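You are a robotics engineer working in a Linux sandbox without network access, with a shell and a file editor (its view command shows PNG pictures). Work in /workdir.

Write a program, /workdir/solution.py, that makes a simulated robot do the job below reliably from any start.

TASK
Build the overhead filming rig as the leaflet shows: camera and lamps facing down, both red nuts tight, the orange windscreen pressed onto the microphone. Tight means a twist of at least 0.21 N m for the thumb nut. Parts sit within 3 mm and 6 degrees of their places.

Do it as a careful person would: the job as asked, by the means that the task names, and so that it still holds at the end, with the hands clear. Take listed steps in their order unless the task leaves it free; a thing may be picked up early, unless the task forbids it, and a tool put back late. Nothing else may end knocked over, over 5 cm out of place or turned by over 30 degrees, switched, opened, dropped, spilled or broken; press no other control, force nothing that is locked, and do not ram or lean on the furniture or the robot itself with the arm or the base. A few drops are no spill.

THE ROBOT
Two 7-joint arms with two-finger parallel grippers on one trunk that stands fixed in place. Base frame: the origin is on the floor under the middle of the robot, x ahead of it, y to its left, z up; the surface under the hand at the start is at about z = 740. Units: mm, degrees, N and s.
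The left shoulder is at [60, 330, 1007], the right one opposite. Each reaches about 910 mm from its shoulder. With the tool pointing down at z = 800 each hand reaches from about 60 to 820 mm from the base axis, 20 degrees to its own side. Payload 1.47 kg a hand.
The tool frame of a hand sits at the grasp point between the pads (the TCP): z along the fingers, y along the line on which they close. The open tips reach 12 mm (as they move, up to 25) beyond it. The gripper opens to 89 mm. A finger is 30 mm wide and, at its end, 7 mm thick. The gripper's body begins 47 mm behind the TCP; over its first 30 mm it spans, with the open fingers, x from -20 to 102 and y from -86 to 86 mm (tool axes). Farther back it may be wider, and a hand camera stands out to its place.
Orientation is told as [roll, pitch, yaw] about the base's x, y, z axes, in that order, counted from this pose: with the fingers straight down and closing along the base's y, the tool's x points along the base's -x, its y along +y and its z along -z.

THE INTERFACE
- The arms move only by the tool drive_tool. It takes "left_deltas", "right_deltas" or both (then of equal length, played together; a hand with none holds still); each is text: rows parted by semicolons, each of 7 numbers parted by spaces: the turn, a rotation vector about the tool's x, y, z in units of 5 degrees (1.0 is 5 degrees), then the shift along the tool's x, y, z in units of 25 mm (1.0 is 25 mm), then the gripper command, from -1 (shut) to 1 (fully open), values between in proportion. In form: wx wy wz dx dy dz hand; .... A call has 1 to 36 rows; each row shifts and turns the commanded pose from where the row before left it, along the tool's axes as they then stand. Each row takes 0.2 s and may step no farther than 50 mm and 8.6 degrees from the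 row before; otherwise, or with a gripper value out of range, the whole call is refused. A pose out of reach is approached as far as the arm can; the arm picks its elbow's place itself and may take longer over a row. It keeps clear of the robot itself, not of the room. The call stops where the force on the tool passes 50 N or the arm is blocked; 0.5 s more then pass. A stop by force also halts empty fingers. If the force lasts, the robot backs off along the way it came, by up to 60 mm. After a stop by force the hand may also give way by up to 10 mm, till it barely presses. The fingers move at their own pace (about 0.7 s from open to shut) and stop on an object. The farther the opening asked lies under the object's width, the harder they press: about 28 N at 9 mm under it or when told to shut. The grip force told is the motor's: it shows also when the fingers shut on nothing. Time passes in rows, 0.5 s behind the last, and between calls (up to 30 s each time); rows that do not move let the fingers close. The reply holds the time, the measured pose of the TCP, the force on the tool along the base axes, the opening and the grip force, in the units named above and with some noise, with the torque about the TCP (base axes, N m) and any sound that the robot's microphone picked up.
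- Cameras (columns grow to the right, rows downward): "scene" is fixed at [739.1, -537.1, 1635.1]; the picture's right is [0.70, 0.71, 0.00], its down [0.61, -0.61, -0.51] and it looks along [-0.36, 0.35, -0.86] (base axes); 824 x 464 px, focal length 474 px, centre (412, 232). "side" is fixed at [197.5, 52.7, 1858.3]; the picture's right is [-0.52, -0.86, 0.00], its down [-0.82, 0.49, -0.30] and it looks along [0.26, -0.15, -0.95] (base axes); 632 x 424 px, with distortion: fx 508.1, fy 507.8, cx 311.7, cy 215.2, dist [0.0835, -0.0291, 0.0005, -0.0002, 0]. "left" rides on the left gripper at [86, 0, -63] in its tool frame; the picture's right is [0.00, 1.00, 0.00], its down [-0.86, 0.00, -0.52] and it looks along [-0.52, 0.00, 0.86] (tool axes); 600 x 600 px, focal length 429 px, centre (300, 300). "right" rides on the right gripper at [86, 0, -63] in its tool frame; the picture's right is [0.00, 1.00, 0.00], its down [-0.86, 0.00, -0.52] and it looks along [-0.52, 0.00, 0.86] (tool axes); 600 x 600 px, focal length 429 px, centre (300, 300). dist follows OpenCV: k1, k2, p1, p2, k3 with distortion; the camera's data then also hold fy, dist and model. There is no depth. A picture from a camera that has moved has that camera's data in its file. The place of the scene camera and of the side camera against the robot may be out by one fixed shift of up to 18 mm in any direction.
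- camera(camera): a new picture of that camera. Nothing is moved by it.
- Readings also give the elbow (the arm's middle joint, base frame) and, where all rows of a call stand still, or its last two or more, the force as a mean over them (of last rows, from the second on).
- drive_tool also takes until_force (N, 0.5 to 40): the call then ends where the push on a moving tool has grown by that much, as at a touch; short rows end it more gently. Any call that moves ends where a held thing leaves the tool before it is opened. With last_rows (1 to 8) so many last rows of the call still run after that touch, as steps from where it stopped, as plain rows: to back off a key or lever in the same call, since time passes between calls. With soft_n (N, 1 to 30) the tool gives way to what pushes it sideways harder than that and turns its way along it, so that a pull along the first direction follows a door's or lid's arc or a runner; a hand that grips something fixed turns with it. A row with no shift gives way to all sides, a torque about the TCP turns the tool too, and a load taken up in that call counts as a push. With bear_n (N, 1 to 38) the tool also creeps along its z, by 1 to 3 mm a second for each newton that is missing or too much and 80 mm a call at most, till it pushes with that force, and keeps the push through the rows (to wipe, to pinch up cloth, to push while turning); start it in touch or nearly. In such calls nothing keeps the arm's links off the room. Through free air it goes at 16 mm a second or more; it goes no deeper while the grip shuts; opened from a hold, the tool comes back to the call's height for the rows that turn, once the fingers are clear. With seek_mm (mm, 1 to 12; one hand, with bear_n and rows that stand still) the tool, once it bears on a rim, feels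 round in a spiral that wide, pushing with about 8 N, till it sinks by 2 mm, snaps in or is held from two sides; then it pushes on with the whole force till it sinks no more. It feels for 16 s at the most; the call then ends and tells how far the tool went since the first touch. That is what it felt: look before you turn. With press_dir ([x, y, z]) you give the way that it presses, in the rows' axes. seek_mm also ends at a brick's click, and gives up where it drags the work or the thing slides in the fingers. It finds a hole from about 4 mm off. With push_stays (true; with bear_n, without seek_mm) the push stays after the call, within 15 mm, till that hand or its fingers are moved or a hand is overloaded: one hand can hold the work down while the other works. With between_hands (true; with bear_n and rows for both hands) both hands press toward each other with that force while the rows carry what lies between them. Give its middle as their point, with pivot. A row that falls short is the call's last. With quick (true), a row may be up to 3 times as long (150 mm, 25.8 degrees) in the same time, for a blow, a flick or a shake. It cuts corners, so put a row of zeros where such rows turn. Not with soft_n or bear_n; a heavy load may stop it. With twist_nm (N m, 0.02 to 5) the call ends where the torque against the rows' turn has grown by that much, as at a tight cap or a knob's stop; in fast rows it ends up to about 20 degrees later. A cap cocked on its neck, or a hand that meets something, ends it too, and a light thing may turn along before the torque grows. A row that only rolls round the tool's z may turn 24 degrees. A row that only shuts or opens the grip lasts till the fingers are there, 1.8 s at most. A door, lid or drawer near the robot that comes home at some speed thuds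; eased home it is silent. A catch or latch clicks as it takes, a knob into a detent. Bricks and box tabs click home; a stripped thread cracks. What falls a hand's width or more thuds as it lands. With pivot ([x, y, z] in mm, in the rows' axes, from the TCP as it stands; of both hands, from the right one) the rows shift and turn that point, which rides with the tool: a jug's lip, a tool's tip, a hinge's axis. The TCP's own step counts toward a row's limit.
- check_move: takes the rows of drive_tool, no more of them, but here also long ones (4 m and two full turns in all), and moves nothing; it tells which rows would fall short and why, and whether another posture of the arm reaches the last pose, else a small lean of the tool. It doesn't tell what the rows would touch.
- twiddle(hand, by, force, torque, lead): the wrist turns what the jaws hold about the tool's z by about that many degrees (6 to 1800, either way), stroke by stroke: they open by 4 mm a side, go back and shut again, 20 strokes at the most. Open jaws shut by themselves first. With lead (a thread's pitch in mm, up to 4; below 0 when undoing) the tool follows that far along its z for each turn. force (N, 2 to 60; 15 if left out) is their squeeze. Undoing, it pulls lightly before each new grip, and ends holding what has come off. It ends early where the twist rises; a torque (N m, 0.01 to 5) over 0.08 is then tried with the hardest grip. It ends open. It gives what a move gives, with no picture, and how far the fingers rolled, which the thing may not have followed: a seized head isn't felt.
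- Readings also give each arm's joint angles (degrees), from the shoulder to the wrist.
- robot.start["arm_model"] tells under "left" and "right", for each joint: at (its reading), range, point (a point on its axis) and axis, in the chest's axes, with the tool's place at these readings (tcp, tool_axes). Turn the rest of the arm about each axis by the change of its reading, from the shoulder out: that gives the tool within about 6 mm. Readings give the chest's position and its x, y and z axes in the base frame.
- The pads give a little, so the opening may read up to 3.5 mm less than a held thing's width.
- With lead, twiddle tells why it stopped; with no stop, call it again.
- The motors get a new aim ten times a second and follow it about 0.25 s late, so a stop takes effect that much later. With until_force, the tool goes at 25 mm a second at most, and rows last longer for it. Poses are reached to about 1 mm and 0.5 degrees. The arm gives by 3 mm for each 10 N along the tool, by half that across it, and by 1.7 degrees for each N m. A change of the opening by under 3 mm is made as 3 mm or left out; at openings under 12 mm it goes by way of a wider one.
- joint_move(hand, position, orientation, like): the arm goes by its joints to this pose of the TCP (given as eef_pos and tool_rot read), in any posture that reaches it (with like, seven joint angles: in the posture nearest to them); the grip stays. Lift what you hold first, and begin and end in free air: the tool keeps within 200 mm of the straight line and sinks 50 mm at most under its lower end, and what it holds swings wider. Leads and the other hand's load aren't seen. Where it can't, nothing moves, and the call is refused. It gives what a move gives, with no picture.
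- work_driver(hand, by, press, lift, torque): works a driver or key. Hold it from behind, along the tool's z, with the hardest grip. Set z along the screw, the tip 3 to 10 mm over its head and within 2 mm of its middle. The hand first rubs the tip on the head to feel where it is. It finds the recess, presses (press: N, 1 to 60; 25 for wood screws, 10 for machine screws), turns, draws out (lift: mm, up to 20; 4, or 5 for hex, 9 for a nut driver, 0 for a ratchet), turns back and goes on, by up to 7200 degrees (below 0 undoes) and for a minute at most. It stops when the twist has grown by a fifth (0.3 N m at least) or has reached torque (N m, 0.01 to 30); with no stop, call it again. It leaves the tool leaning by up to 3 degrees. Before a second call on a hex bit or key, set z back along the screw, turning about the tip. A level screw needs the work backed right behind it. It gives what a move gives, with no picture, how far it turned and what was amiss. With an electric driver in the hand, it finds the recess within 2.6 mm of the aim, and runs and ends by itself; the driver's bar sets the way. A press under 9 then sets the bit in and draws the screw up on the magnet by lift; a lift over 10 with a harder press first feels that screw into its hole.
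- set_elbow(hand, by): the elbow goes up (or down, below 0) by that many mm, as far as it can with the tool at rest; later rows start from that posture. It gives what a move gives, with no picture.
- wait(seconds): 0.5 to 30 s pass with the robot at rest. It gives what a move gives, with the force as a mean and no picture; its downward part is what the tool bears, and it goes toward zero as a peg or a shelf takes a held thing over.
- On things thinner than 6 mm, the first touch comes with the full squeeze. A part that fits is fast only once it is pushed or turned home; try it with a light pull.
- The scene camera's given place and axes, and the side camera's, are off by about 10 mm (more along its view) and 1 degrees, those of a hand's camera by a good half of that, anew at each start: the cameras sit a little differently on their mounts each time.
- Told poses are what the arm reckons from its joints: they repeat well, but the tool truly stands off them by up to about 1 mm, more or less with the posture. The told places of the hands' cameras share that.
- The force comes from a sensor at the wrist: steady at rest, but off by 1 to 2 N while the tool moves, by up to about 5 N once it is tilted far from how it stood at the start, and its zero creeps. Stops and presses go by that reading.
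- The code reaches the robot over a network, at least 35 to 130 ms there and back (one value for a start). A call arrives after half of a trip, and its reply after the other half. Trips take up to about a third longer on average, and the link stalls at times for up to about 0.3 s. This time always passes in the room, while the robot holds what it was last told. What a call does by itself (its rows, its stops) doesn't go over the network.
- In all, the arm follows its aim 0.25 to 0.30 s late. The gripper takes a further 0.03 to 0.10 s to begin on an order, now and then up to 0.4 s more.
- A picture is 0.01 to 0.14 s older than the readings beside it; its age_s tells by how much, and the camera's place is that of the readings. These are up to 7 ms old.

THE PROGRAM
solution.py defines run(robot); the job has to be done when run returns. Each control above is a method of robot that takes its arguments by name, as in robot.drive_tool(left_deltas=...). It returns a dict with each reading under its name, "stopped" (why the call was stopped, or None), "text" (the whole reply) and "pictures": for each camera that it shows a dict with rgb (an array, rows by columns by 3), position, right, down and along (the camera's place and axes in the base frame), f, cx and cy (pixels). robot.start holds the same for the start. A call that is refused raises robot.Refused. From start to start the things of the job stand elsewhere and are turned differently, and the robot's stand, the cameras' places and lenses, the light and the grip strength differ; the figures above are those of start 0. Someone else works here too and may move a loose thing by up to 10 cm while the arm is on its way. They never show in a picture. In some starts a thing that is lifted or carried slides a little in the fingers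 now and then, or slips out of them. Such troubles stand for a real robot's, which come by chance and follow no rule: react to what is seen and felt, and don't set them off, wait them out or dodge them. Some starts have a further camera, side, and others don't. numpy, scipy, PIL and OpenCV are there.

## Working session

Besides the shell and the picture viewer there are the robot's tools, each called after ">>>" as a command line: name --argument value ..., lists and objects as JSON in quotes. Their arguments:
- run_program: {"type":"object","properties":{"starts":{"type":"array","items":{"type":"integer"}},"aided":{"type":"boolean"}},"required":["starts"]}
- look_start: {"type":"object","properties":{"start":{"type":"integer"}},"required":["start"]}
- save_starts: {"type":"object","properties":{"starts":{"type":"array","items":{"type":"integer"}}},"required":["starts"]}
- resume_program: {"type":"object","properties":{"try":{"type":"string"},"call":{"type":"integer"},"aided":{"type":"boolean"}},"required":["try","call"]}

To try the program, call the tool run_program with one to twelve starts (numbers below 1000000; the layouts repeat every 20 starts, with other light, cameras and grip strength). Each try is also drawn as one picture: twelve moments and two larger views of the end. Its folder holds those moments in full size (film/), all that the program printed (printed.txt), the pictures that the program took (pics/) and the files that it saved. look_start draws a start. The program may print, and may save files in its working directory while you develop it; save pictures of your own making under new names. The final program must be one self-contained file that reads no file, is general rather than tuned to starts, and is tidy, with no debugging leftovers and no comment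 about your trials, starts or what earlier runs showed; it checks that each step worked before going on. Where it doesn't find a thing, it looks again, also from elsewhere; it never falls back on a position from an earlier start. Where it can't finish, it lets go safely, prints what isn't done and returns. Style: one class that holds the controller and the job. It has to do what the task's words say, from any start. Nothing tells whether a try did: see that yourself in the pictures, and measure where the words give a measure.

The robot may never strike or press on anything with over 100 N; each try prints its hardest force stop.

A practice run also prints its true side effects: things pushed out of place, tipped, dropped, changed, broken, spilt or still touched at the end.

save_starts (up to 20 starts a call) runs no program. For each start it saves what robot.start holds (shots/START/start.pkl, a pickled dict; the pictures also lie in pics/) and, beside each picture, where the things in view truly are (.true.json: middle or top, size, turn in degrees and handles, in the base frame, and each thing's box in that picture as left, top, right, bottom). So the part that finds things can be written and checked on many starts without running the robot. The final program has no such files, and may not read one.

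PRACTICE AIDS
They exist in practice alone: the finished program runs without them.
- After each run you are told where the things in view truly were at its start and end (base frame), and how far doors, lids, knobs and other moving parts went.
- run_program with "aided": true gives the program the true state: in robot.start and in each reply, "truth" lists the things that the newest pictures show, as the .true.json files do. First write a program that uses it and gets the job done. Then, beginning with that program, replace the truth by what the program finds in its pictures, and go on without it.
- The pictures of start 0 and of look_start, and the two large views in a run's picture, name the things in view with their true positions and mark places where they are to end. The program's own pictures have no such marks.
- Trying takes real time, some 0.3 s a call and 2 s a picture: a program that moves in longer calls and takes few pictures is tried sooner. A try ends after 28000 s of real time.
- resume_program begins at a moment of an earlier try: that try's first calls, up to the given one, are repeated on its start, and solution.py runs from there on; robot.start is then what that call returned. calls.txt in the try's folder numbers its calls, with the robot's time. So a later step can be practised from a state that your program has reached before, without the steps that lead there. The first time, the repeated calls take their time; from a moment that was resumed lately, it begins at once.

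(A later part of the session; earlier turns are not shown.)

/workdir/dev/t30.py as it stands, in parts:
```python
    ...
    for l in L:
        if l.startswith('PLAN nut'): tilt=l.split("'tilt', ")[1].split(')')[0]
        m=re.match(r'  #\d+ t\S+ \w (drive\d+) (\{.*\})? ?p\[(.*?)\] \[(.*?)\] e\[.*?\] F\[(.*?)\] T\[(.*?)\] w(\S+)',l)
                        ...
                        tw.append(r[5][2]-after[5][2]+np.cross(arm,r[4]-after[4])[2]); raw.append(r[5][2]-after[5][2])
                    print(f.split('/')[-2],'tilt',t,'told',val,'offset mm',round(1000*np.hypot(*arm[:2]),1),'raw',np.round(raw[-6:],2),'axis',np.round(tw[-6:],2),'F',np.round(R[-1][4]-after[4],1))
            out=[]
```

```bash
cd /workdir; sed -i "s/if l.startswith('PLAN nut'):/if l.startswith('PLAN nut ('):/; s/'raw',np.round(raw\[-6:\],2),'axis',np.round(tw\[-6:\],2)/' '.join(str(int(round(100*x))) for x in tw)/; s/,'offset mm',round(1000\*np.hypot(\*arm\[:2\]),1)//" dev/t30.py; python3 dev/t30.py 039 | cut -c5-; python3 dev/t30.py 033 | cut -c5-; dev/lg 039_start203 | grep -B21 -m1 WRING | sed -E 's/ J\[[^]]*\]//' | cut -c19-160 | awk 'NR%2==1'
```

```text
start203 tilt 30 told 0.25 6 8 9 11 16 17 24 25 28 16 17 14 15 16 14 15 12 11 F [-2.4 -0.6  0.1]
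start203 tilt 30 told 0.25 14 12 14 21 22 23 24 24 23 24 22 17 19 13 17 17 13 10 F [-2.5  0.6  0.1]
start203 tilt 8 told 0.33 11 10 18 13 11 8 10 16 26 22 24 30 31 38 33 F [ 1.8 -1.3  0.1]
start203 tilt 8 told 0.31 26 23 21 23 23 21 20 14 15 16 13 10 8 25 31 33 31 25 F [-0.8 -0.8  0.3]
start210 tilt 23 told 0.29 14 17 18 16 21 18 17 21 32 35 35 29 27 25 20 23 14 15 F [-1.4  0.9  2.2]
start210 tilt 23 told 0.38 13 17 17 16 24 37 39 F [-3.2  1.   4.1]
start216 tilt 8 told 0.3 11 13 25 31 32 34 30 31 33 28 24 26 22 20 17 14 12 13 F [ 0.2 -1.1 -0.1]
start216 tilt 8 told 0.32 19 17 15 11 17 23 29 35 33 F [0.  0.6 0.2]
start7018 tilt 23 told 0.29 15 12 14 23 29 35 F [-1.  -0.7 -0.1]
start7018 tilt 23 told 0.33 22 18 15 13 23 27 34 39 F [ 0.6 -0.4  0. ]
start112 tilt 23 told 0.34 11 10 21 25 26 25 34 38 F [ 0.7 -1.   0.1]
start112 tilt 23 told 0.33 20 24 23 20 16 19 26 34 43 F [ 0.5 -0.5  0.5]
start113 tilt 8 told 0.27 19 22 22 25 28 30 31 29 28 22 24 25 24 21 23 17 14 11 F [ 0.2 -0.7  0. ]
start113 tilt 8 told 0.27 17 15 16 16 10 14 20 25 28 27 24 21 22 21 22 19 13 14 F [-0.1 -1.4  0.6]
start116 tilt 8 told 0.31 16 16 15 14 12 10 8 14 16 20 22 25 24 31 30 31 29 29 F [-0.2  0.6  0.1]
start116 tilt 8 told 0.33 27 30 23 24 23 23 20 21 18 14 15 12 10 -7 20 29 33 33 F [-1.7 -1.3  0.1]
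start117 tilt 8 told 0.26 11 12 12 17 19 22 25 27 F [0.7 0.5 0.4]
start117 tilt 8 told 0.31 22 22 19 17 15 16 14 23 31 36 F [ 1.2  0.8 -0.1]
start118 tilt 23 told 0.3 10 12 22 27 27 30 32 29 26 31 27 25 22 23 21 23 20 20 F [-2.4  1.3  0.2]
start118 tilt 23 told 0.28 20 15 13 11 11 13 16 27 25 28 28 25 22 18 19 20 15 19 F [-2.6  1.1  0.5]
start119 tilt 8 told 0.34 14 16 18 21 22 22 17 19 12 21 21 29 31 35 34 F [-0.2  0.   0.1]
start119 tilt 8 told 0.33 33 33 30 30 F [-0.3 -3.   0.8]
ive1  p[756.2, 51.6, 952.8] [0.0, 30.0, -142.8] e[ 0.4 -0.4 -0.3] F[-0.1, -0.3, -0.5] T[0.07, -0.04, 0.01] w37.5
ive3  p[755.9, 51.8, 952.2] [-0.2, 30.2, -145.1] e[ 0.2 -0.3 -0.9] F[2.0, 0.2, -0.5] T[0.14, -0.07, 0.11] w28.0
ive3  p[755.9, 52.2, 952.2] [-0.1, 30.1, -149.0] e[ 0.4 -0.2 -0.9] F[1.1, -0.4, 0.0] T[0.05, -0.05, 0.14] w28.0
ive3  p[755.8, 53.0, 952.3] [0.0, 30.2, -152.6] e[ 0.5  0.2 -0.8] F[2.7, -0.1, -0.1] T[0.04, -0.02, 0.21] w28.0
ive3  p[756.0, 53.2, 952.3] [-0.1, 30.3, -156.6] e[ 0.9  0.1 -0.8] F[3.5, 0.0, -0.1] T[0.06, -0.07, 0.28] w28.0
ive3  p[756.1, 53.8, 952.2] [0.0, 30.2, -160.6] e[ 1.1  0.3 -0.9] F[3.0, -0.3, -0.6] T[0.08, -0.07, 0.33] w28.3
ive3  p[755.5, 54.0, 952.4] [-0.2, 30.3, -164.8] e[ 0.6  0.2 -0.7] F[3.6, -0.6, -0.4] T[0.03, -0.12, 0.21] w28.3
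ive3  p[754.8, 54.0, 952.3] [0.0, 29.9, -168.6] e[ 0.  -0.2 -0.8] F[-1.0, -0.5, -0.7] T[0.05, -0.04, 0.2] w28.3
ive3  p[753.9, 54.4, 952.2] [-0.1, 29.8, -173.0] e[-0.8 -0.2 -0.9] F[-2.2, -1.2, -0.5] T[0.06, 0.06, 0.19] w28.0
ive3  p[754.2, 54.6, 952.3] [-0.2, 29.5, -177.1] e[-0.5 -0.4 -0.8] F[-3.1, -0.3, -0.1] T[0.1, 0.04, 0.17] w28.0
ive1  p[754.5, 55.5, 952.5] [-0.2, 29.7, -179.0] e[-0.2  0.3 -0.6] F[0.0, -0.5, -0.4] T[0.08, -0.02, 0.05] w38.1
```

>>> run_program --starts '[300,303,306,309,310,311,313,314,316,317,318,321]'

```text
start 300: the program ran to its end; ended at 920 s after 589 calls; force stops 0; side effects: none; picture: runs/040_start300/film.png
truly, at the start (base frame, mm): filming plate middle [450.0, -28.0, 764.0], turned -176.0 degrees; camera bridge middle [477.0, 367.0, 757.0], turned 1.0 degrees; square post middle [519.0, 210.0, 833.0], turned -89.0 degrees; lamp diffuser middle [383.0, -296.0, 756.0], turned -85.0 degrees; puck lamp middle [488.0, -287.0, 764.0], turned -85.0 degrees; square post middle [521.0, 145.0, 833.0], turned -89.0 degrees; lamp diffuser middle [390.0, -371.0, 756.0], turned -85.0 degrees; puck lamp middle [494.0, -362.0, 764.0], turned -85.0 degrees; video camera middle [285.0, -324.0, 765.0], turned -85.0 degrees; camera battery middle [295.0, -439.0, 759.0], turned -85.0 degrees; sound recorder middle [449.0, -441.0, 770.0], turned 5.0 degrees; microphone middle [431.0, 143.0, 784.0], turned -89.0 degrees; thumb nut middle [294.0, 210.0, 752.0], turned -89.0 degrees; thumb nut middle [296.0, 142.0, 752.0], turned -89.0 degrees; microphone windscreen middle [379.0, 207.0, 761.0], turned -89.0 degrees; camera tray middle [395.0, -370.0, 748.0], turned -85.0 degrees
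truly, at the end (base frame, mm): filming plate middle [450.0, -28.0, 764.0], turned -176.0 degrees; camera bridge middle [452.0, -54.0, 924.0], turned -176.0 degrees; square post middle [328.0, -62.0, 845.0], turned -87.0 degrees; lamp diffuser middle [522.0, -50.0, 920.0], turned -37.0 degrees; puck lamp middle [522.0, -50.0, 937.0], turned 84.0 degrees; square post middle [577.0, -45.0, 845.0], turned -177.0 degrees; lamp diffuser middle [383.0, -59.0, 920.0], turned 38.0 degrees; puck lamp middle [384.0, -59.0, 937.0], turned 113.0 degrees; video camera middle [452.0, -54.0, 933.0], turned 4.0 degrees; camera battery middle [452.0, -55.0, 957.0], turned 4.0 degrees; sound recorder middle [541.0, 48.0, 782.0], turned 4.0 degrees; microphone middle [346.0, 35.0, 796.0], turned -99.0 degrees; thumb nut middle [328.0, -62.0, 932.0], turned -84.0 degrees; thumb nut middle [576.0, -45.0, 932.0], turned -148.0 degrees; microphone windscreen middle [346.0, 35.0, 836.0], turned 142.0 degrees; camera tray middle [394.0, -370.0, 748.0], turned -85.0 degrees
The rig is built.

start 303: the program ran to its end; ended at 1183 s after 716 calls; force stops 0; side effects: none; picture: runs/040_start303/film.png
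truly, at the start (base frame, mm): filming plate middle [633.0, 74.0, 764.0], turned -178.0 degrees; camera bridge middle [496.0, 448.0, 764.0], turned -10.0 degrees; square post middle [542.0, 342.0, 833.0], turned -91.0 degrees; lamp diffuser middle [450.0, -206.0, 756.0], turned -90.0 degrees; puck lamp middle [555.0, -206.0, 764.0], turned -90.0 degrees; square post middle [541.0, 277.0, 833.0], turned -91.0 degrees; lamp diffuser middle [451.0, -281.0, 756.0], turned -90.0 degrees; puck lamp middle [556.0, -281.0, 764.0], turned -90.0 degrees; video camera middle [351.0, -227.0, 765.0], turned -90.0 degrees; camera battery middle [351.0, -342.0, 759.0], turned -90.0 degrees; sound recorder middle [504.0, -356.0, 770.0], turned 0.0 degrees; microphone middle [451.0, 278.0, 784.0], turned -91.0 degrees; thumb nut middle [318.0, 350.0, 752.0], turned -91.0 degrees; thumb nut middle [317.0, 282.0, 752.0], turned -91.0 degrees; microphone windscreen middle [402.0, 344.0, 761.0], turned -91.0 degrees; camera tray middle [456.0, -281.0, 748.0], turned -90.0 degrees
truly, at the end (base frame, mm): filming plate middle [633.0, 74.0, 764.0], turned -178.0 degrees; camera bridge middle [635.0, 50.0, 924.0], turned -177.0 degrees; square post middle [510.0, 45.0, 845.0], turned -179.0 degrees; lamp diffuser middle [706.0, 53.0, 920.0], turned -10.0 degrees; puck lamp middle [706.0, 54.0, 937.0], turned -134.0 degrees; square post middle [759.0, 54.0, 845.0], turned 1.0 degrees; lamp diffuser middle [566.0, 47.0, 920.0], turned -72.0 degrees; puck lamp middle [566.0, 47.0, 937.0], turned -59.0 degrees; video camera middle [636.0, 50.0, 933.0], turned 3.0 degrees; camera battery middle [636.0, 49.0, 957.0], turned 3.0 degrees; sound recorder middle [726.0, 149.0, 782.0], turned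 2.0 degrees; microphone middle [530.0, 141.0, 796.0], turned -148.0 degrees; thumb nut middle [510.0, 45.0, 932.0], turned -166.0 degrees; thumb nut middle [759.0, 54.0, 932.0], turned -33.0 degrees; microphone windscreen middle [530.0, 141.0, 836.0], turned -135.0 degrees; frame tray middle [433.0, 363.0, 754.0], turned -91.0 degrees
The rig is built.

start 306: the program ran to its end; ended at 916 s after 604 calls; force stops 0; side effects: none; picture: runs/040_start306/film.png
truly, at the start (base frame, mm): filming plate middle [543.0, -91.0, 764.0], turned 1.0 degrees; camera bridge middle [628.0, 309.0, 763.0], turned -30.0 degrees; square post middle [667.0, 167.0, 833.0], turned -94.0 degrees; lamp diffuser middle [542.0, -275.0, 756.0], turned -89.0 degrees; puck lamp middle [646.0, -273.0, 764.0], turned -89.0 degrees; square post middle [663.0, 103.0, 833.0], turned -94.0 degrees; lamp diffuser middle [543.0, -350.0, 756.0], turned -89.0 degrees; puck lamp middle [648.0, -348.0, 764.0], turned -89.0 degrees; video camera middle [442.0, -296.0, 765.0], turned -89.0 degrees; camera battery middle [444.0, -411.0, 759.0], turned -89.0 degrees; sound recorder middle [597.0, -424.0, 770.0], turned 1.0 degrees; microphone middle [573.0, 108.0, 784.0], turned -94.0 degrees; thumb nut middle [442.0, 186.0, 752.0], turned -94.0 degrees; thumb nut middle [438.0, 118.0, 752.0], turned -94.0 degrees; microphone windscreen middle [527.0, 176.0, 761.0], turned -94.0 degrees; camera tray middle [548.0, -350.0, 748.0], turned -89.0 degrees
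truly, at the end (base frame, mm): filming plate middle [543.0, -91.0, 764.0], turned 1.0 degrees; camera bridge middle [543.0, -67.0, 924.0], turned -179.0 degrees; square post middle [418.0, -67.0, 845.0], turned -1.0 degrees; lamp diffuser middle [614.0, -66.0, 920.0], turned -134.0 degrees; puck lamp middle [614.0, -65.0, 937.0], turned -179.0 degrees; square post middle [668.0, -65.0, 845.0], turned -91.0 degrees; lamp diffuser middle [474.0, -67.0, 920.0], turned -117.0 degrees; puck lamp middle [474.0, -67.0, 937.0], turned 45.0 degrees; video camera middle [544.0, -66.0, 933.0], turned -179.0 degrees; camera battery middle [544.0, -66.0, 957.0], turned 1.0 degrees; sound recorder middle [449.0, -162.0, 782.0], turned 1.0 degrees; microphone middle [644.0, -160.0, 796.0], turned -178.0 degrees; thumb nut middle [418.0, -67.0, 932.0], turned -125.0 degrees; thumb nut middle [668.0, -65.0, 932.0], turned -51.0 degrees; microphone windscreen middle [644.0, -160.0, 836.0], turned -122.0 degrees; camera tray middle [548.0, -350.0, 748.0], turned -89.0 degrees
The rig is built.

start 309: the program ran to its end; ended at 999 s after 623 calls; force stops 0; side effects: none; picture: runs/040_start309/film.png
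truly, at the start (base frame, mm): filming plate middle [444.0, 19.0, 764.0], turned -88.0 degrees; camera bridge middle [467.0, 441.0, 762.0], turned -157.0 degrees; square post middle [525.0, 301.0, 833.0], turned -92.0 degrees; lamp diffuser middle [403.0, -218.0, 756.0], turned -90.0 degrees; puck lamp middle [508.0, -218.0, 764.0], turned -90.0 degrees; square post middle [522.0, 236.0, 833.0], turned -92.0 degrees; lamp diffuser middle [403.0, -293.0, 756.0], turned -90.0 degrees; puck lamp middle [508.0, -293.0, 764.0], turned -90.0 degrees; video camera middle [303.0, -238.0, 765.0], turned -90.0 degrees; camera battery middle [303.0, -353.0, 759.0], turned -90.0 degrees; sound recorder middle [456.0, -368.0, 770.0], turned 0.0 degrees; microphone middle [432.0, 240.0, 784.0], turned -92.0 degrees; thumb nut middle [300.0, 315.0, 752.0], turned -92.0 degrees; thumb nut middle [298.0, 247.0, 752.0], turned -92.0 degrees; microphone windscreen middle [385.0, 307.0, 761.0], turned -92.0 degrees; camera tray middle [408.0, -293.0, 748.0], turned -90.0 degrees
truly, at the end (base frame, mm): filming plate middle [444.0, 19.0, 764.0], turned -88.0 degrees; camera bridge middle [469.0, 20.0, 924.0], turned -89.0 degrees; square post middle [465.0, 145.0, 845.0], turned -88.0 degrees; lamp diffuser middle [403.0, -218.0, 756.0], turned -90.0 degrees; puck lamp middle [508.0, -218.0, 764.0], turned -90.0 degrees; square post middle [472.0, -105.0, 845.0], turned -90.0 degrees; lamp diffuser middle [403.0, -293.0, 756.0], turned -90.0 degrees; puck lamp middle [508.0, -293.0, 764.0], turned -90.0 degrees; video camera middle [303.0, -238.0, 765.0], turned -90.0 degrees; camera battery middle [303.0, -353.0, 759.0], turned -90.0 degrees; sound recorder middle [371.0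, 112.0, 782.0], turned 91.0 degrees; microphone middle [376.0, -83.0, 796.0], turned -27.0 degrees; thumb nut middle [472.0, -105.0, 932.0], turned -34.0 degrees; thumb nut middle [298.0, 247.0, 752.0], turned -92.0 degrees; microphone windscreen middle [376.0, -83.0, 836.0], turned -121.0 degrees; frame tray middle [416.0, 325.0, 754.0], turned -92.0 degrees
Trying again, as the nut is no longer where it was.
Trying again, as the fingers missed the nut.
Trying again, as the fingers missed the nut.
Trying again, as the fingers missed the nut.
Trying again, as the fingers missed the nut.
Stopped, as the fingers missed the nut. Not fitted: 1 x nut, 2 x diffuser, 2 x lamp, 1 x camera, 1 x battery.

start 310: the program ran to its end; ended at 1231 s after 747 calls; force stops 0; side effects: none; picture: runs/040_start310/film.png
truly, at the start (base frame, mm): filming plate middle [624.0, 115.0, 764.0], turned -179.0 degrees; camera bridge middle [586.0, 502.0, 764.0], turned -9.0 degrees; square post middle [599.0, 378.0, 833.0], turned -92.0 degrees; lamp diffuser middle [487.0, -187.0, 756.0], turned -87.0 degrees; puck lamp middle [592.0, -182.0, 764.0], turned -87.0 degrees; square post middle [597.0, 313.0, 833.0], turned -92.0 degrees; lamp diffuser middle [491.0, -262.0, 756.0], turned -87.0 degrees; puck lamp middle [596.0, -257.0, 764.0], turned -87.0 degrees; video camera middle [388.0, -211.0, 765.0], turned -87.0 degrees; camera battery middle [393.0, -326.0, 759.0], turned -87.0 degrees; sound recorder middle [547.0, -334.0, 770.0], turned 3.0 degrees; microphone middle [507.0, 317.0, 784.0], turned -92.0 degrees; thumb nut middle [375.0, 392.0, 752.0], turned -92.0 degrees; thumb nut middle [372.0, 324.0, 752.0], turned -92.0 degrees; microphone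 windscreen middle [459.0, 384.0, 761.0], turned -92.0 degrees; camera tray middle [496.0, -262.0, 748.0], turned -87.0 degrees
truly, at the end (base frame, mm): filming plate middle [623.0, 115.0, 764.0], turned -179.0 degrees; camera bridge middle [624.0, 90.0, 924.0], turned -179.0 degrees; square post middle [499.0, 87.0, 845.0], turned -90.0 degrees; lamp diffuser middle [694.0, 92.0, 920.0], turned -11.0 degrees; puck lamp middle [695.0, 93.0, 937.0], turned -11.0 degrees; square post middle [749.0, 92.0, 845.0], turned -90.0 degrees; lamp diffuser middle [554.0, 88.0, 920.0], turned 19.0 degrees; puck lamp middle [554.0, 89.0, 937.0], turned 108.0 degrees; video camera middle [624.0, 90.0, 933.0], turned 1.0 degrees; camera battery middle [625.0, 90.0, 957.0], turned 1.0 degrees; sound recorder middle [717.0, 187.0, 782.0], turned 1.0 degrees; microphone middle [522.0, 183.0, 796.0], turned -163.0 degrees; thumb nut middle [499.0, 87.0, 932.0], turned -82.0 degrees; thumb nut middle [749.0, 92.0, 932.0], turned 148.0 degrees; microphone windscreen middle [522.0, 183.0, 836.0], turned -165.0 degrees; frame tray middle [490.0, 402.0, 754.0], turned -92.0 degrees
Trying again, as the nut is no longer where it was.
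The rig is built.

start 311: the program ran to its end; ended at 929 s after 605 calls; force stops 0; side effects: none; picture: runs/040_start311/film.png
truly, at the start (base frame, mm): filming plate middle [526.0, 63.0, 764.0], turned -89.0 degrees; camera bridge middle [678.0, 382.0, 757.0], turned -94.0 degrees; square post middle [606.0, 396.0, 833.0], turned -94.0 degrees; lamp diffuser middle [501.0, -195.0, 756.0], turned -89.0 degrees; puck lamp middle [606.0, -194.0, 764.0], turned -89.0 degrees; square post middle [602.0, 331.0, 833.0], turned -94.0 degrees; lamp diffuser middle [502.0, -270.0, 756.0], turned -89.0 degrees; puck lamp middle [607.0, -269.0, 764.0], turned -89.0 degrees; video camera middle [402.0, -217.0, 765.0], turned -89.0 degrees; camera battery middle [403.0, -332.0, 759.0], turned -89.0 degrees; sound recorder middle [556.0, -344.0, 770.0], turned 1.0 degrees; microphone middle [512.0, 337.0, 784.0], turned -94.0 degrees; thumb nut middle [382.0, 415.0, 752.0], turned -94.0 degrees; thumb nut middle [378.0, 347.0, 752.0], turned -94.0 degrees; microphone windscreen middle [467.0, 405.0, 761.0], turned -94.0 degrees; camera tray middle [507.0, -270.0, 748.0], turned -89.0 degrees
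truly, at the end (base frame, mm): filming plate middle [526.0, 63.0, 764.0], turned -89.0 degrees; camera bridge middle [553.0, 64.0, 925.0], turned -89.0 degrees; square post middle [550.0, 188.0, 845.0], turned -90.0 degrees; lamp diffuser middle [554.0, -6.0, 921.0], turned -43.0 degrees; puck lamp middle [555.0, -5.0, 937.0], turned -120.0 degrees; square post middle [555.0, -61.0, 845.0], turned 90.0 degrees; lamp diffuser middle [551.0, 134.0, 921.0], turned -119.0 degrees; puck lamp middle [552.0, 134.0, 937.0], turned -15.0 degrees; video camera middle [553.0, 64.0, 933.0], turned -89.0 degrees; camera battery middle [554.0, 64.0, 957.0], turned 91.0 degrees; sound recorder middle [455.0, 157.0, 782.0], turned 91.0 degrees; microphone middle [458.0, -38.0, 796.0], turned -178.0 degrees; thumb nut middle [551.0, 188.0, 932.0], turned -92.0 degrees; thumb nut middle [556.0, -61.0, 933.0], turned 82.0 degrees; microphone windscreen middle [458.0, -38.0, 836.0], turned -77.0 degrees; frame tray middle [498.0, 423.0, 754.0], turned -94.0 degrees
The rig is built.

start 313: the program ran to its end; ended at 980 s after 595 calls; force stops 0; side effects: none; picture: runs/040_start313/film.png
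truly, at the start (base frame, mm): filming plate middle [460.0, 47.0, 764.0], turned -176.0 degrees; camera bridge middle [449.0, 439.0, 764.0], turned -15.0 degrees; square post middle [563.0, 330.0, 833.0], turned -89.0 degrees; lamp diffuser middle [452.0, -154.0, 756.0], turned -90.0 degrees; puck lamp middle [557.0, -153.0, 764.0], turned -90.0 degrees; square post middle [564.0, 265.0, 833.0], turned -89.0 degrees; lamp diffuser middle [453.0, -229.0, 756.0], turned -90.0 degrees; puck lamp middle [558.0, -228.0, 764.0], turned -90.0 degrees; video camera middle [352.0, -175.0, 765.0], turned -90.0 degrees; camera battery middle [353.0, -290.0, 759.0], turned -90.0 degrees; sound recorder middle [506.0, -304.0, 770.0], turned 0.0 degrees; microphone middle [474.0, 264.0, 784.0], turned -89.0 degrees; thumb nut middle [338.0, 332.0, 752.0], turned -89.0 degrees; thumb nut middle [339.0, 264.0, 752.0], turned -89.0 degrees; microphone windscreen middle [423.0, 328.0, 761.0], turned -89.0 degrees; camera tray middle [458.0, -229.0, 748.0], turned -90.0 degrees
truly, at the end (base frame, mm): filming plate middle [460.0, 47.0, 764.0], turned -176.0 degrees; camera bridge middle [462.0, 21.0, 924.0], turned -176.0 degrees; square post middle [337.0, 14.0, 845.0], turned -88.0 degrees; lamp diffuser middle [532.0, 26.0, 920.0], turned 4.0 degrees; puck lamp middle [532.0, 26.0, 937.0], turned -57.0 degrees; square post middle [586.0, 30.0, 845.0], turned -87.0 degrees; lamp diffuser middle [392.0, 17.0, 920.0], turned 4.0 degrees; puck lamp middle [393.0, 17.0, 937.0], turned 63.0 degrees; video camera middle [462.0, 22.0, 933.0], turned -176.0 degrees; camera battery middle [462.0, 22.0, 957.0], turned 4.0 degrees; sound recorder middle [550.0, 123.0, 782.0], turned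 4.0 degrees; microphone middle [355.0, 110.0, 796.0], turned 95.0 degrees; thumb nut middle [337.0, 13.0, 932.0], turned -75.0 degrees; thumb nut middle [586.0, 30.0, 932.0], turned 90.0 degrees; microphone windscreen middle [355.0, 110.0, 836.0], turned -103.0 degrees; frame tray middle [453.0, 348.0, 754.0], turned -89.0 degrees
The rig is built.

start 314: the program ran to its end; ended at 1210 s after 706 calls; force stops 0; side effects: none; picture: runs/040_start314/film.png
truly, at the start (base frame, mm): filming plate middle [443.0, 30.0, 764.0], turned -84.0 degrees; camera bridge middle [549.0, 417.0, 763.0], turned 178.0 degrees; square post middle [564.0, 313.0, 833.0], turned -99.0 degrees; lamp diffuser middle [441.0, -225.0, 756.0], turned -86.0 degrees; puck lamp middle [545.0, -218.0, 764.0], turned -86.0 degrees; square post middle [554.0, 248.0, 833.0], turned -99.0 degrees; lamp diffuser middle [445.0, -300.0, 756.0], turned -86.0 degrees; puck lamp middle [550.0, -293.0, 764.0], turned -86.0 degrees; video camera middle [342.0, -251.0, 765.0], turned -86.0 degrees; camera battery middle [349.0, -366.0, 759.0], turned -86.0 degrees; sound recorder middle [503.0, -371.0, 770.0], turned 4.0 degrees; microphone middle [465.0, 262.0, 784.0], turned -99.0 degrees; thumb nut middle [342.0, 352.0, 752.0], turned -99.0 degrees; thumb nut middle [332.0, 284.0, 752.0], turned -99.0 degrees; microphone windscreen middle [425.0, 334.0, 761.0], turned -99.0 degrees; camera tray middle [450.0, -299.0, 748.0], turned -86.0 degrees
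truly, at the end (base frame, mm): filming plate middle [443.0, 30.0, 764.0], turned -84.0 degrees; camera bridge middle [470.0, 33.0, 925.0], turned 97.0 degrees; square post middle [455.0, 157.0, 845.0], turned -175.0 degrees; lamp diffuser middle [478.0, -36.0, 921.0], turned 55.0 degrees; puck lamp middle [478.0, -36.0, 937.0], turned -169.0 degrees; square post middle [483.0, -91.0, 845.0], turned -174.0 degrees; lamp diffuser middle [462.0, 103.0, 921.0], turned 115.0 degrees; puck lamp middle [463.0, 103.0, 937.0], turned -81.0 degrees; video camera middle [470.0, 33.0, 933.0], turned -83.0 degrees; camera battery middle [471.0, 33.0, 957.0], turned 97.0 degrees; sound recorder middle [363.0, 117.0, 782.0], turned 97.0 degrees; microphone middle [385.0, -77.0, 796.0], turned -170.0 degrees; thumb nut middle [456.0, 157.0, 932.0], turned -152.0 degrees; thumb nut middle [484.0, -91.0, 932.0], turned -93.0 degrees; microphone windscreen middle [385.0, -77.0, 836.0], turned -91.0 degrees; frame tray middle [458.0, 349.0, 754.0], turned -99.0 degrees
Trying again, as the recorder slipped in the fingers.
Trying again, as the camera slipped in the fingers.
The rig is built.

start 316: the program ran to its end; ended at 1407 s after 875 calls; force stops 0; side effects: none; picture: runs/040_start316/film.png
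truly, at the start (base frame, mm): filming plate middle [512.0, 66.0, 764.0], turned -86.0 degrees; camera bridge middle [508.0, 504.0, 763.0], turned 179.0 degrees; square post middle [560.0, 378.0, 833.0], turned -82.0 degrees; lamp diffuser middle [453.0, -168.0, 756.0], turned -90.0 degrees; puck lamp middle [558.0, -168.0, 764.0], turned -90.0 degrees; square post middle [569.0, 314.0, 833.0], turned -82.0 degrees; lamp diffuser middle [453.0, -243.0, 756.0], turned -90.0 degrees; puck lamp middle [558.0, -243.0, 764.0], turned -90.0 degrees; video camera middle [353.0, -188.0, 765.0], turned -90.0 degrees; camera battery middle [353.0, -303.0, 759.0], turned -90.0 degrees; sound recorder middle [506.0, -318.0, 770.0], turned 0.0 degrees; microphone middle [480.0, 301.0, 784.0], turned -82.0 degrees; thumb nut middle [336.0, 351.0, 752.0], turned -82.0 degrees; thumb nut middle [346.0, 284.0, 752.0], turned -82.0 degrees; microphone windscreen middle [421.0, 358.0, 761.0], turned -82.0 degrees; camera tray middle [458.0, -243.0, 748.0], turned -90.0 degrees
truly, at the end (base frame, mm): filming plate middle [512.0, 66.0, 764.0], turned -86.0 degrees; camera bridge middle [538.0, 68.0, 924.0], turned 94.0 degrees; square post middle [528.0, 193.0, 845.0], turned -87.0 degrees; lamp diffuser middle [543.0, -3.0, 920.0], turned 35.0 degrees; puck lamp middle [544.0, -3.0, 937.0], turned 79.0 degrees; square post middle [546.0, -56.0, 845.0], turned -177.0 degrees; lamp diffuser middle [533.0, 138.0, 920.0], turned -126.0 degrees; puck lamp middle [533.0, 139.0, 937.0], turned -118.0 degrees; video camera middle [538.0, 67.0, 933.0], turned -86.0 degrees; camera battery middle [539.0, 67.0, 957.0], turned -86.0 degrees; sound recorder middle [435.0, 156.0, 782.0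], turned 94.0 degrees; microphone middle [449.0, -38.0, 796.0], turned -174.0 degrees; thumb nut middle [529.0, 193.0, 932.0], turned -101.0 degrees; thumb nut middle [546.0, -56.0, 932.0], turned 141.0 degrees; microphone windscreen middle [449.0, -38.0, 836.0], turned -137.0 degrees; frame tray middle [448.0, 382.0, 754.0], turned -82.0 degrees
Trying again, as the fingers missed the nut on its stud.
Trying again, as the nut is no longer where it was.
Trying again, as the nut is no longer where it was.
Trying again, as the nut is no longer where it was.
Trying again, as the nut is no longer where it was.
The rig is built.

start 317: the program ran to its end; ended at 975 s after 604 calls; force stops 0; side effects: none; picture: runs/040_start317/film.png
truly, at the start (base frame, mm): filming plate middle [591.0, -108.0, 764.0], turned 166.0 degrees; camera bridge middle [566.0, 339.0, 764.0], turned 1.0 degrees; square post middle [709.0, 242.0, 833.0], turned -89.0 degrees; lamp diffuser middle [600.0, -325.0, 756.0], turned -89.0 degrees; puck lamp middle [705.0, -324.0, 764.0], turned -89.0 degrees; square post middle [710.0, 177.0, 833.0], turned -89.0 degrees; lamp diffuser middle [601.0, -400.0, 756.0], turned -89.0 degrees; puck lamp middle [706.0, -399.0, 764.0], turned -89.0 degrees; video camera middle [500.0, -346.0, 765.0], turned -89.0 degrees; camera battery middle [502.0, -461.0, 759.0], turned -89.0 degrees; sound recorder middle [655.0, -474.0, 770.0], turned 1.0 degrees; microphone middle [621.0, 176.0, 784.0], turned -89.0 degrees; thumb nut middle [484.0, 243.0, 752.0], turned -89.0 degrees; thumb nut middle [485.0, 175.0, 752.0], turned -89.0 degrees; microphone windscreen middle [569.0, 240.0, 761.0], turned -89.0 degrees; camera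 tray middle [606.0, -400.0, 748.0], turned -89.0 degrees
truly, at the end (base frame, mm): filming plate middle [591.0, -108.0, 764.0], turned 166.0 degrees; camera bridge middle [585.0, -132.0, 924.0], turned 166.0 degrees; square post middle [464.0, -102.0, 845.0], turned -15.0 degrees; lamp diffuser middle [654.0, -148.0, 920.0], turned -133.0 degrees; puck lamp middle [654.0, -148.0, 937.0], turned 0.0 degrees; square post middle [706.0, -162.0, 845.0], turned -15.0 degrees; lamp diffuser middle [517.0, -115.0, 920.0], turned -89.0 degrees; puck lamp middle [517.0, -115.0, 937.0], turned 0.0 degrees; video camera middle [586.0, -132.0, 933.0], turned -14.0 degrees; camera battery middle [586.0, -131.0, 957.0], turned -14.0 degrees; sound recorder middle [700.0, -63.0, 782.0], turned -13.0 degrees; thumb nut middle [464.0, -101.0, 932.0], turned -131.0 degrees; thumb nut middle [706.0, -162.0, 932.0], turned -151.0 degrees; microphone windscreen middle [511.0, -16.0, 836.0], turned 107.0 degrees; camera tray middle [606.0, -400.0, 748.0], turned -89.0 degrees
The rig is built.

start 318: the program ran to its end; ended at 1134 s after 698 calls; force stops 0; side effects: none; picture: runs/040_start318/film.png
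truly, at the start (base frame, mm): filming plate middle [652.0, 74.0, 764.0], turned 7.0 degrees; camera bridge middle [575.0, 453.0, 763.0], turned 178.0 degrees; square post middle [727.0, 320.0, 833.0], turned -90.0 degrees; lamp diffuser middle [594.0, -254.0, 756.0], turned -88.0 degrees; puck lamp middle [698.0, -250.0, 764.0], turned -88.0 degrees; square post middle [727.0, 255.0, 833.0], turned -90.0 degrees; lamp diffuser middle [596.0, -329.0, 756.0], turned -88.0 degrees; puck lamp middle [701.0, -325.0, 764.0], turned -88.0 degrees; video camera middle [494.0, -277.0, 765.0], turned -88.0 degrees; camera battery middle [498.0, -392.0, 759.0], turned -88.0 degrees; sound recorder middle [651.0, -402.0, 770.0], turned 2.0 degrees; microphone middle [637.0, 256.0, 784.0], turned -90.0 degrees; thumb nut middle [502.0, 327.0, 752.0], turned -90.0 degrees; thumb nut middle [502.0, 259.0, 752.0], turned -90.0 degrees; microphone windscreen middle [587.0, 321.0, 761.0], turned -90.0 degrees; camera tray middle [601.0, -328.0, 748.0], turned -88.0 degrees
truly, at the end (base frame, mm): filming plate middle [652.0, 74.0, 764.0], turned 7.0 degrees; camera bridge middle [650.0, 99.0, 924.0], turned 7.0 degrees; square post middle [525.0, 84.0, 845.0], turned -174.0 degrees; lamp diffuser middle [720.0, 108.0, 920.0], turned -5.0 degrees; puck lamp middle [721.0, 108.0, 937.0], turned -6.0 degrees; square post middle [773.0, 114.0, 845.0], turned -84.0 degrees; lamp diffuser middle [580.0, 90.0, 920.0], turned -35.0 degrees; puck lamp middle [581.0, 90.0, 937.0], turned 24.0 degrees; video camera middle [650.0, 99.0, 933.0], turned -172.0 degrees; camera battery middle [650.0, 99.0, 957.0], turned 7.0 degrees; sound recorder middle [567.0, -7.0, 782.0], turned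 7.0 degrees; microphone middle [760.0, 17.0, 796.0], turned -157.0 degrees; thumb nut middle [525.0, 84.0, 932.0], turned -70.0 degrees; thumb nut middle [773.0, 114.0, 932.0], turned -41.0 degrees; microphone windscreen middle [760.0, 17.0, 837.0], turned 172.0 degrees; camera tray middle [601.0, -328.0, 748.0], turned -88.0 degrees
Trying again, as the nut is no longer where it was.
Trying again, as the nut is no longer where it was.
The rig is built.

start 321: the program ran to its end; ended at 941 s after 607 calls; force stops 0; side effects: none; picture: runs/040_start321/film.png
truly, at the start (base frame, mm): filming plate middle [535.0, 110.0, 764.0], turned -6.0 degrees; camera bridge middle [489.0, 567.0, 761.0], turned -40.0 degrees; square post middle [648.0, 418.0, 833.0], turned -89.0 degrees; lamp diffuser middle [544.0, -87.0, 756.0], turned -88.0 degrees; puck lamp middle [649.0, -84.0, 764.0], turned -88.0 degrees; square post middle [649.0, 353.0, 833.0], turned -89.0 degrees; lamp diffuser middle [546.0, -162.0, 756.0], turned -88.0 degrees; puck lamp middle [651.0, -159.0, 764.0], turned -88.0 degrees; video camera middle [445.0, -110.0, 765.0], turned -88.0 degrees; camera battery middle [448.0, -225.0, 759.0], turned -88.0 degrees; sound recorder middle [601.0, -235.0, 770.0], turned 2.0 degrees; microphone middle [559.0, 351.0, 784.0], turned -89.0 degrees; thumb nut middle [423.0, 418.0, 752.0], turned -89.0 degrees; thumb nut middle [424.0, 350.0, 752.0], turned -89.0 degrees; microphone windscreen middle [508.0, 415.0, 761.0], turned -89.0 degrees; camera tray middle [551.0, -162.0, 748.0], turned -88.0 degrees
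truly, at the end (base frame, mm): filming plate middle [535.0, 110.0, 764.0], turned -6.0 degrees; camera bridge middle [538.0, 135.0, 924.0], turned 174.0 degrees; square post middle [413.0, 148.0, 845.0], turned 83.0 degrees; lamp diffuser middle [608.0, 128.0, 920.0], turned -154.0 degrees; puck lamp middle [608.0, 128.0, 937.0], turned -110.0 degrees; square post middle [662.0, 121.0, 845.0], turned 172.0 degrees; lamp diffuser middle [469.0, 142.0, 920.0], turned -139.0 degrees; puck lamp middle [469.0, 142.0, 937.0], turned 53.0 degrees; video camera middle [539.0, 135.0, 933.0], turned 174.0 degrees; camera battery middle [539.0, 135.0, 957.0], turned 174.0 degrees; sound recorder middle [433.0, 50.0, 782.0], turned -6.0 degrees; microphone middle [627.0, 29.0, 796.0], turned -125.0 degrees; thumb nut middle [413.0, 148.0, 932.0], turned -84.0 degrees; thumb nut middle [662.0, 121.0, 932.0], turned -172.0 degrees; microphone windscreen middle [627.0, 29.0, 836.0], turned -95.0 degrees; frame tray middle [537.0, 436.0, 754.0], turned -89.0 degrees
The rig is built.
```

```bash
cd /workdir; ls; ls runs | tail -20; ls runs/040_start309 runs/040_start309/pics | head -100; cat runs/040_start309/printed.txt
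```

```text
bak
dev
pics
runs
shots
solution.py
src
start0
v
039_start201
039_start203
039_start206
039_start210
039_start216
039_start250006
039_start7018
039_start730015
040_start300
040_start303
040_start306
040_start309
040_start310
040_start311
040_start313
040_start314
040_start316
040_start317
040_start318
040_start321
runs/040_start309:
calls.txt
film
film.png
pics
printed.txt
solution.py

runs/040_start309/pics:
000_left.json
000_left.png
000_right.json
000_right.png
000_scene.json
000_scene.png
000_side.json
000_side.png
010_left.json
010_left.png
014_left.json
014_left.png
018_left.json
018_left.png
022_left.json
022_left.png
026_left.json
026_left.png
029_left.json
029_left.png
033_left.json
033_left.png
040_right.json
040_right.png
044_right.json
044_right.png
048_right.json
048_right.png
052_right.json
052_right.png
055_right.json
055_right.png
059_right.json
059_right.png
065_left.json
065_left.png
076_left.json
076_left.png
081_left.json
081_left.png
091_left.json
091_left.png
098_right.json
098_right.png
108_right.json
108_right.png
114_right.json
114_right.png
124_right.json
124_right.png
131_left.json
131_left.png
141_left.json
141_left.png
146_left.json
146_left.png
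155_left.json
155_left.png
161_left.json
161_left.png
171_left.json
171_left.png
174_left.json
174_left.png
183_left.json
183_left.png
190_left.json
190_left.png
200_left.json
200_left.png
204_left.json
204_left.png
213_left.json
213_left.png
218_left.json
218_left.png
228_left.json
228_left.png
234_left.json
234_left.png
243_left.json
243_left.png
253_right.json
253_right.png
263_right.json
263_right.png
268_right.json
268_right.png
353_right.json
353_right.png
359_right.json
Trying again, as the nut is no longer where it was.
Trying again, as the fingers missed the nut.
Trying again, as the fingers missed the nut.
Trying again, as the fingers missed the nut.
Trying again, as the fingers missed the nut.
Stopped, as the fingers missed the nut. Not fitted: 1 x nut, 2 x diffuser, 2 x lamp, 1 x camera, 1 x battery.
```

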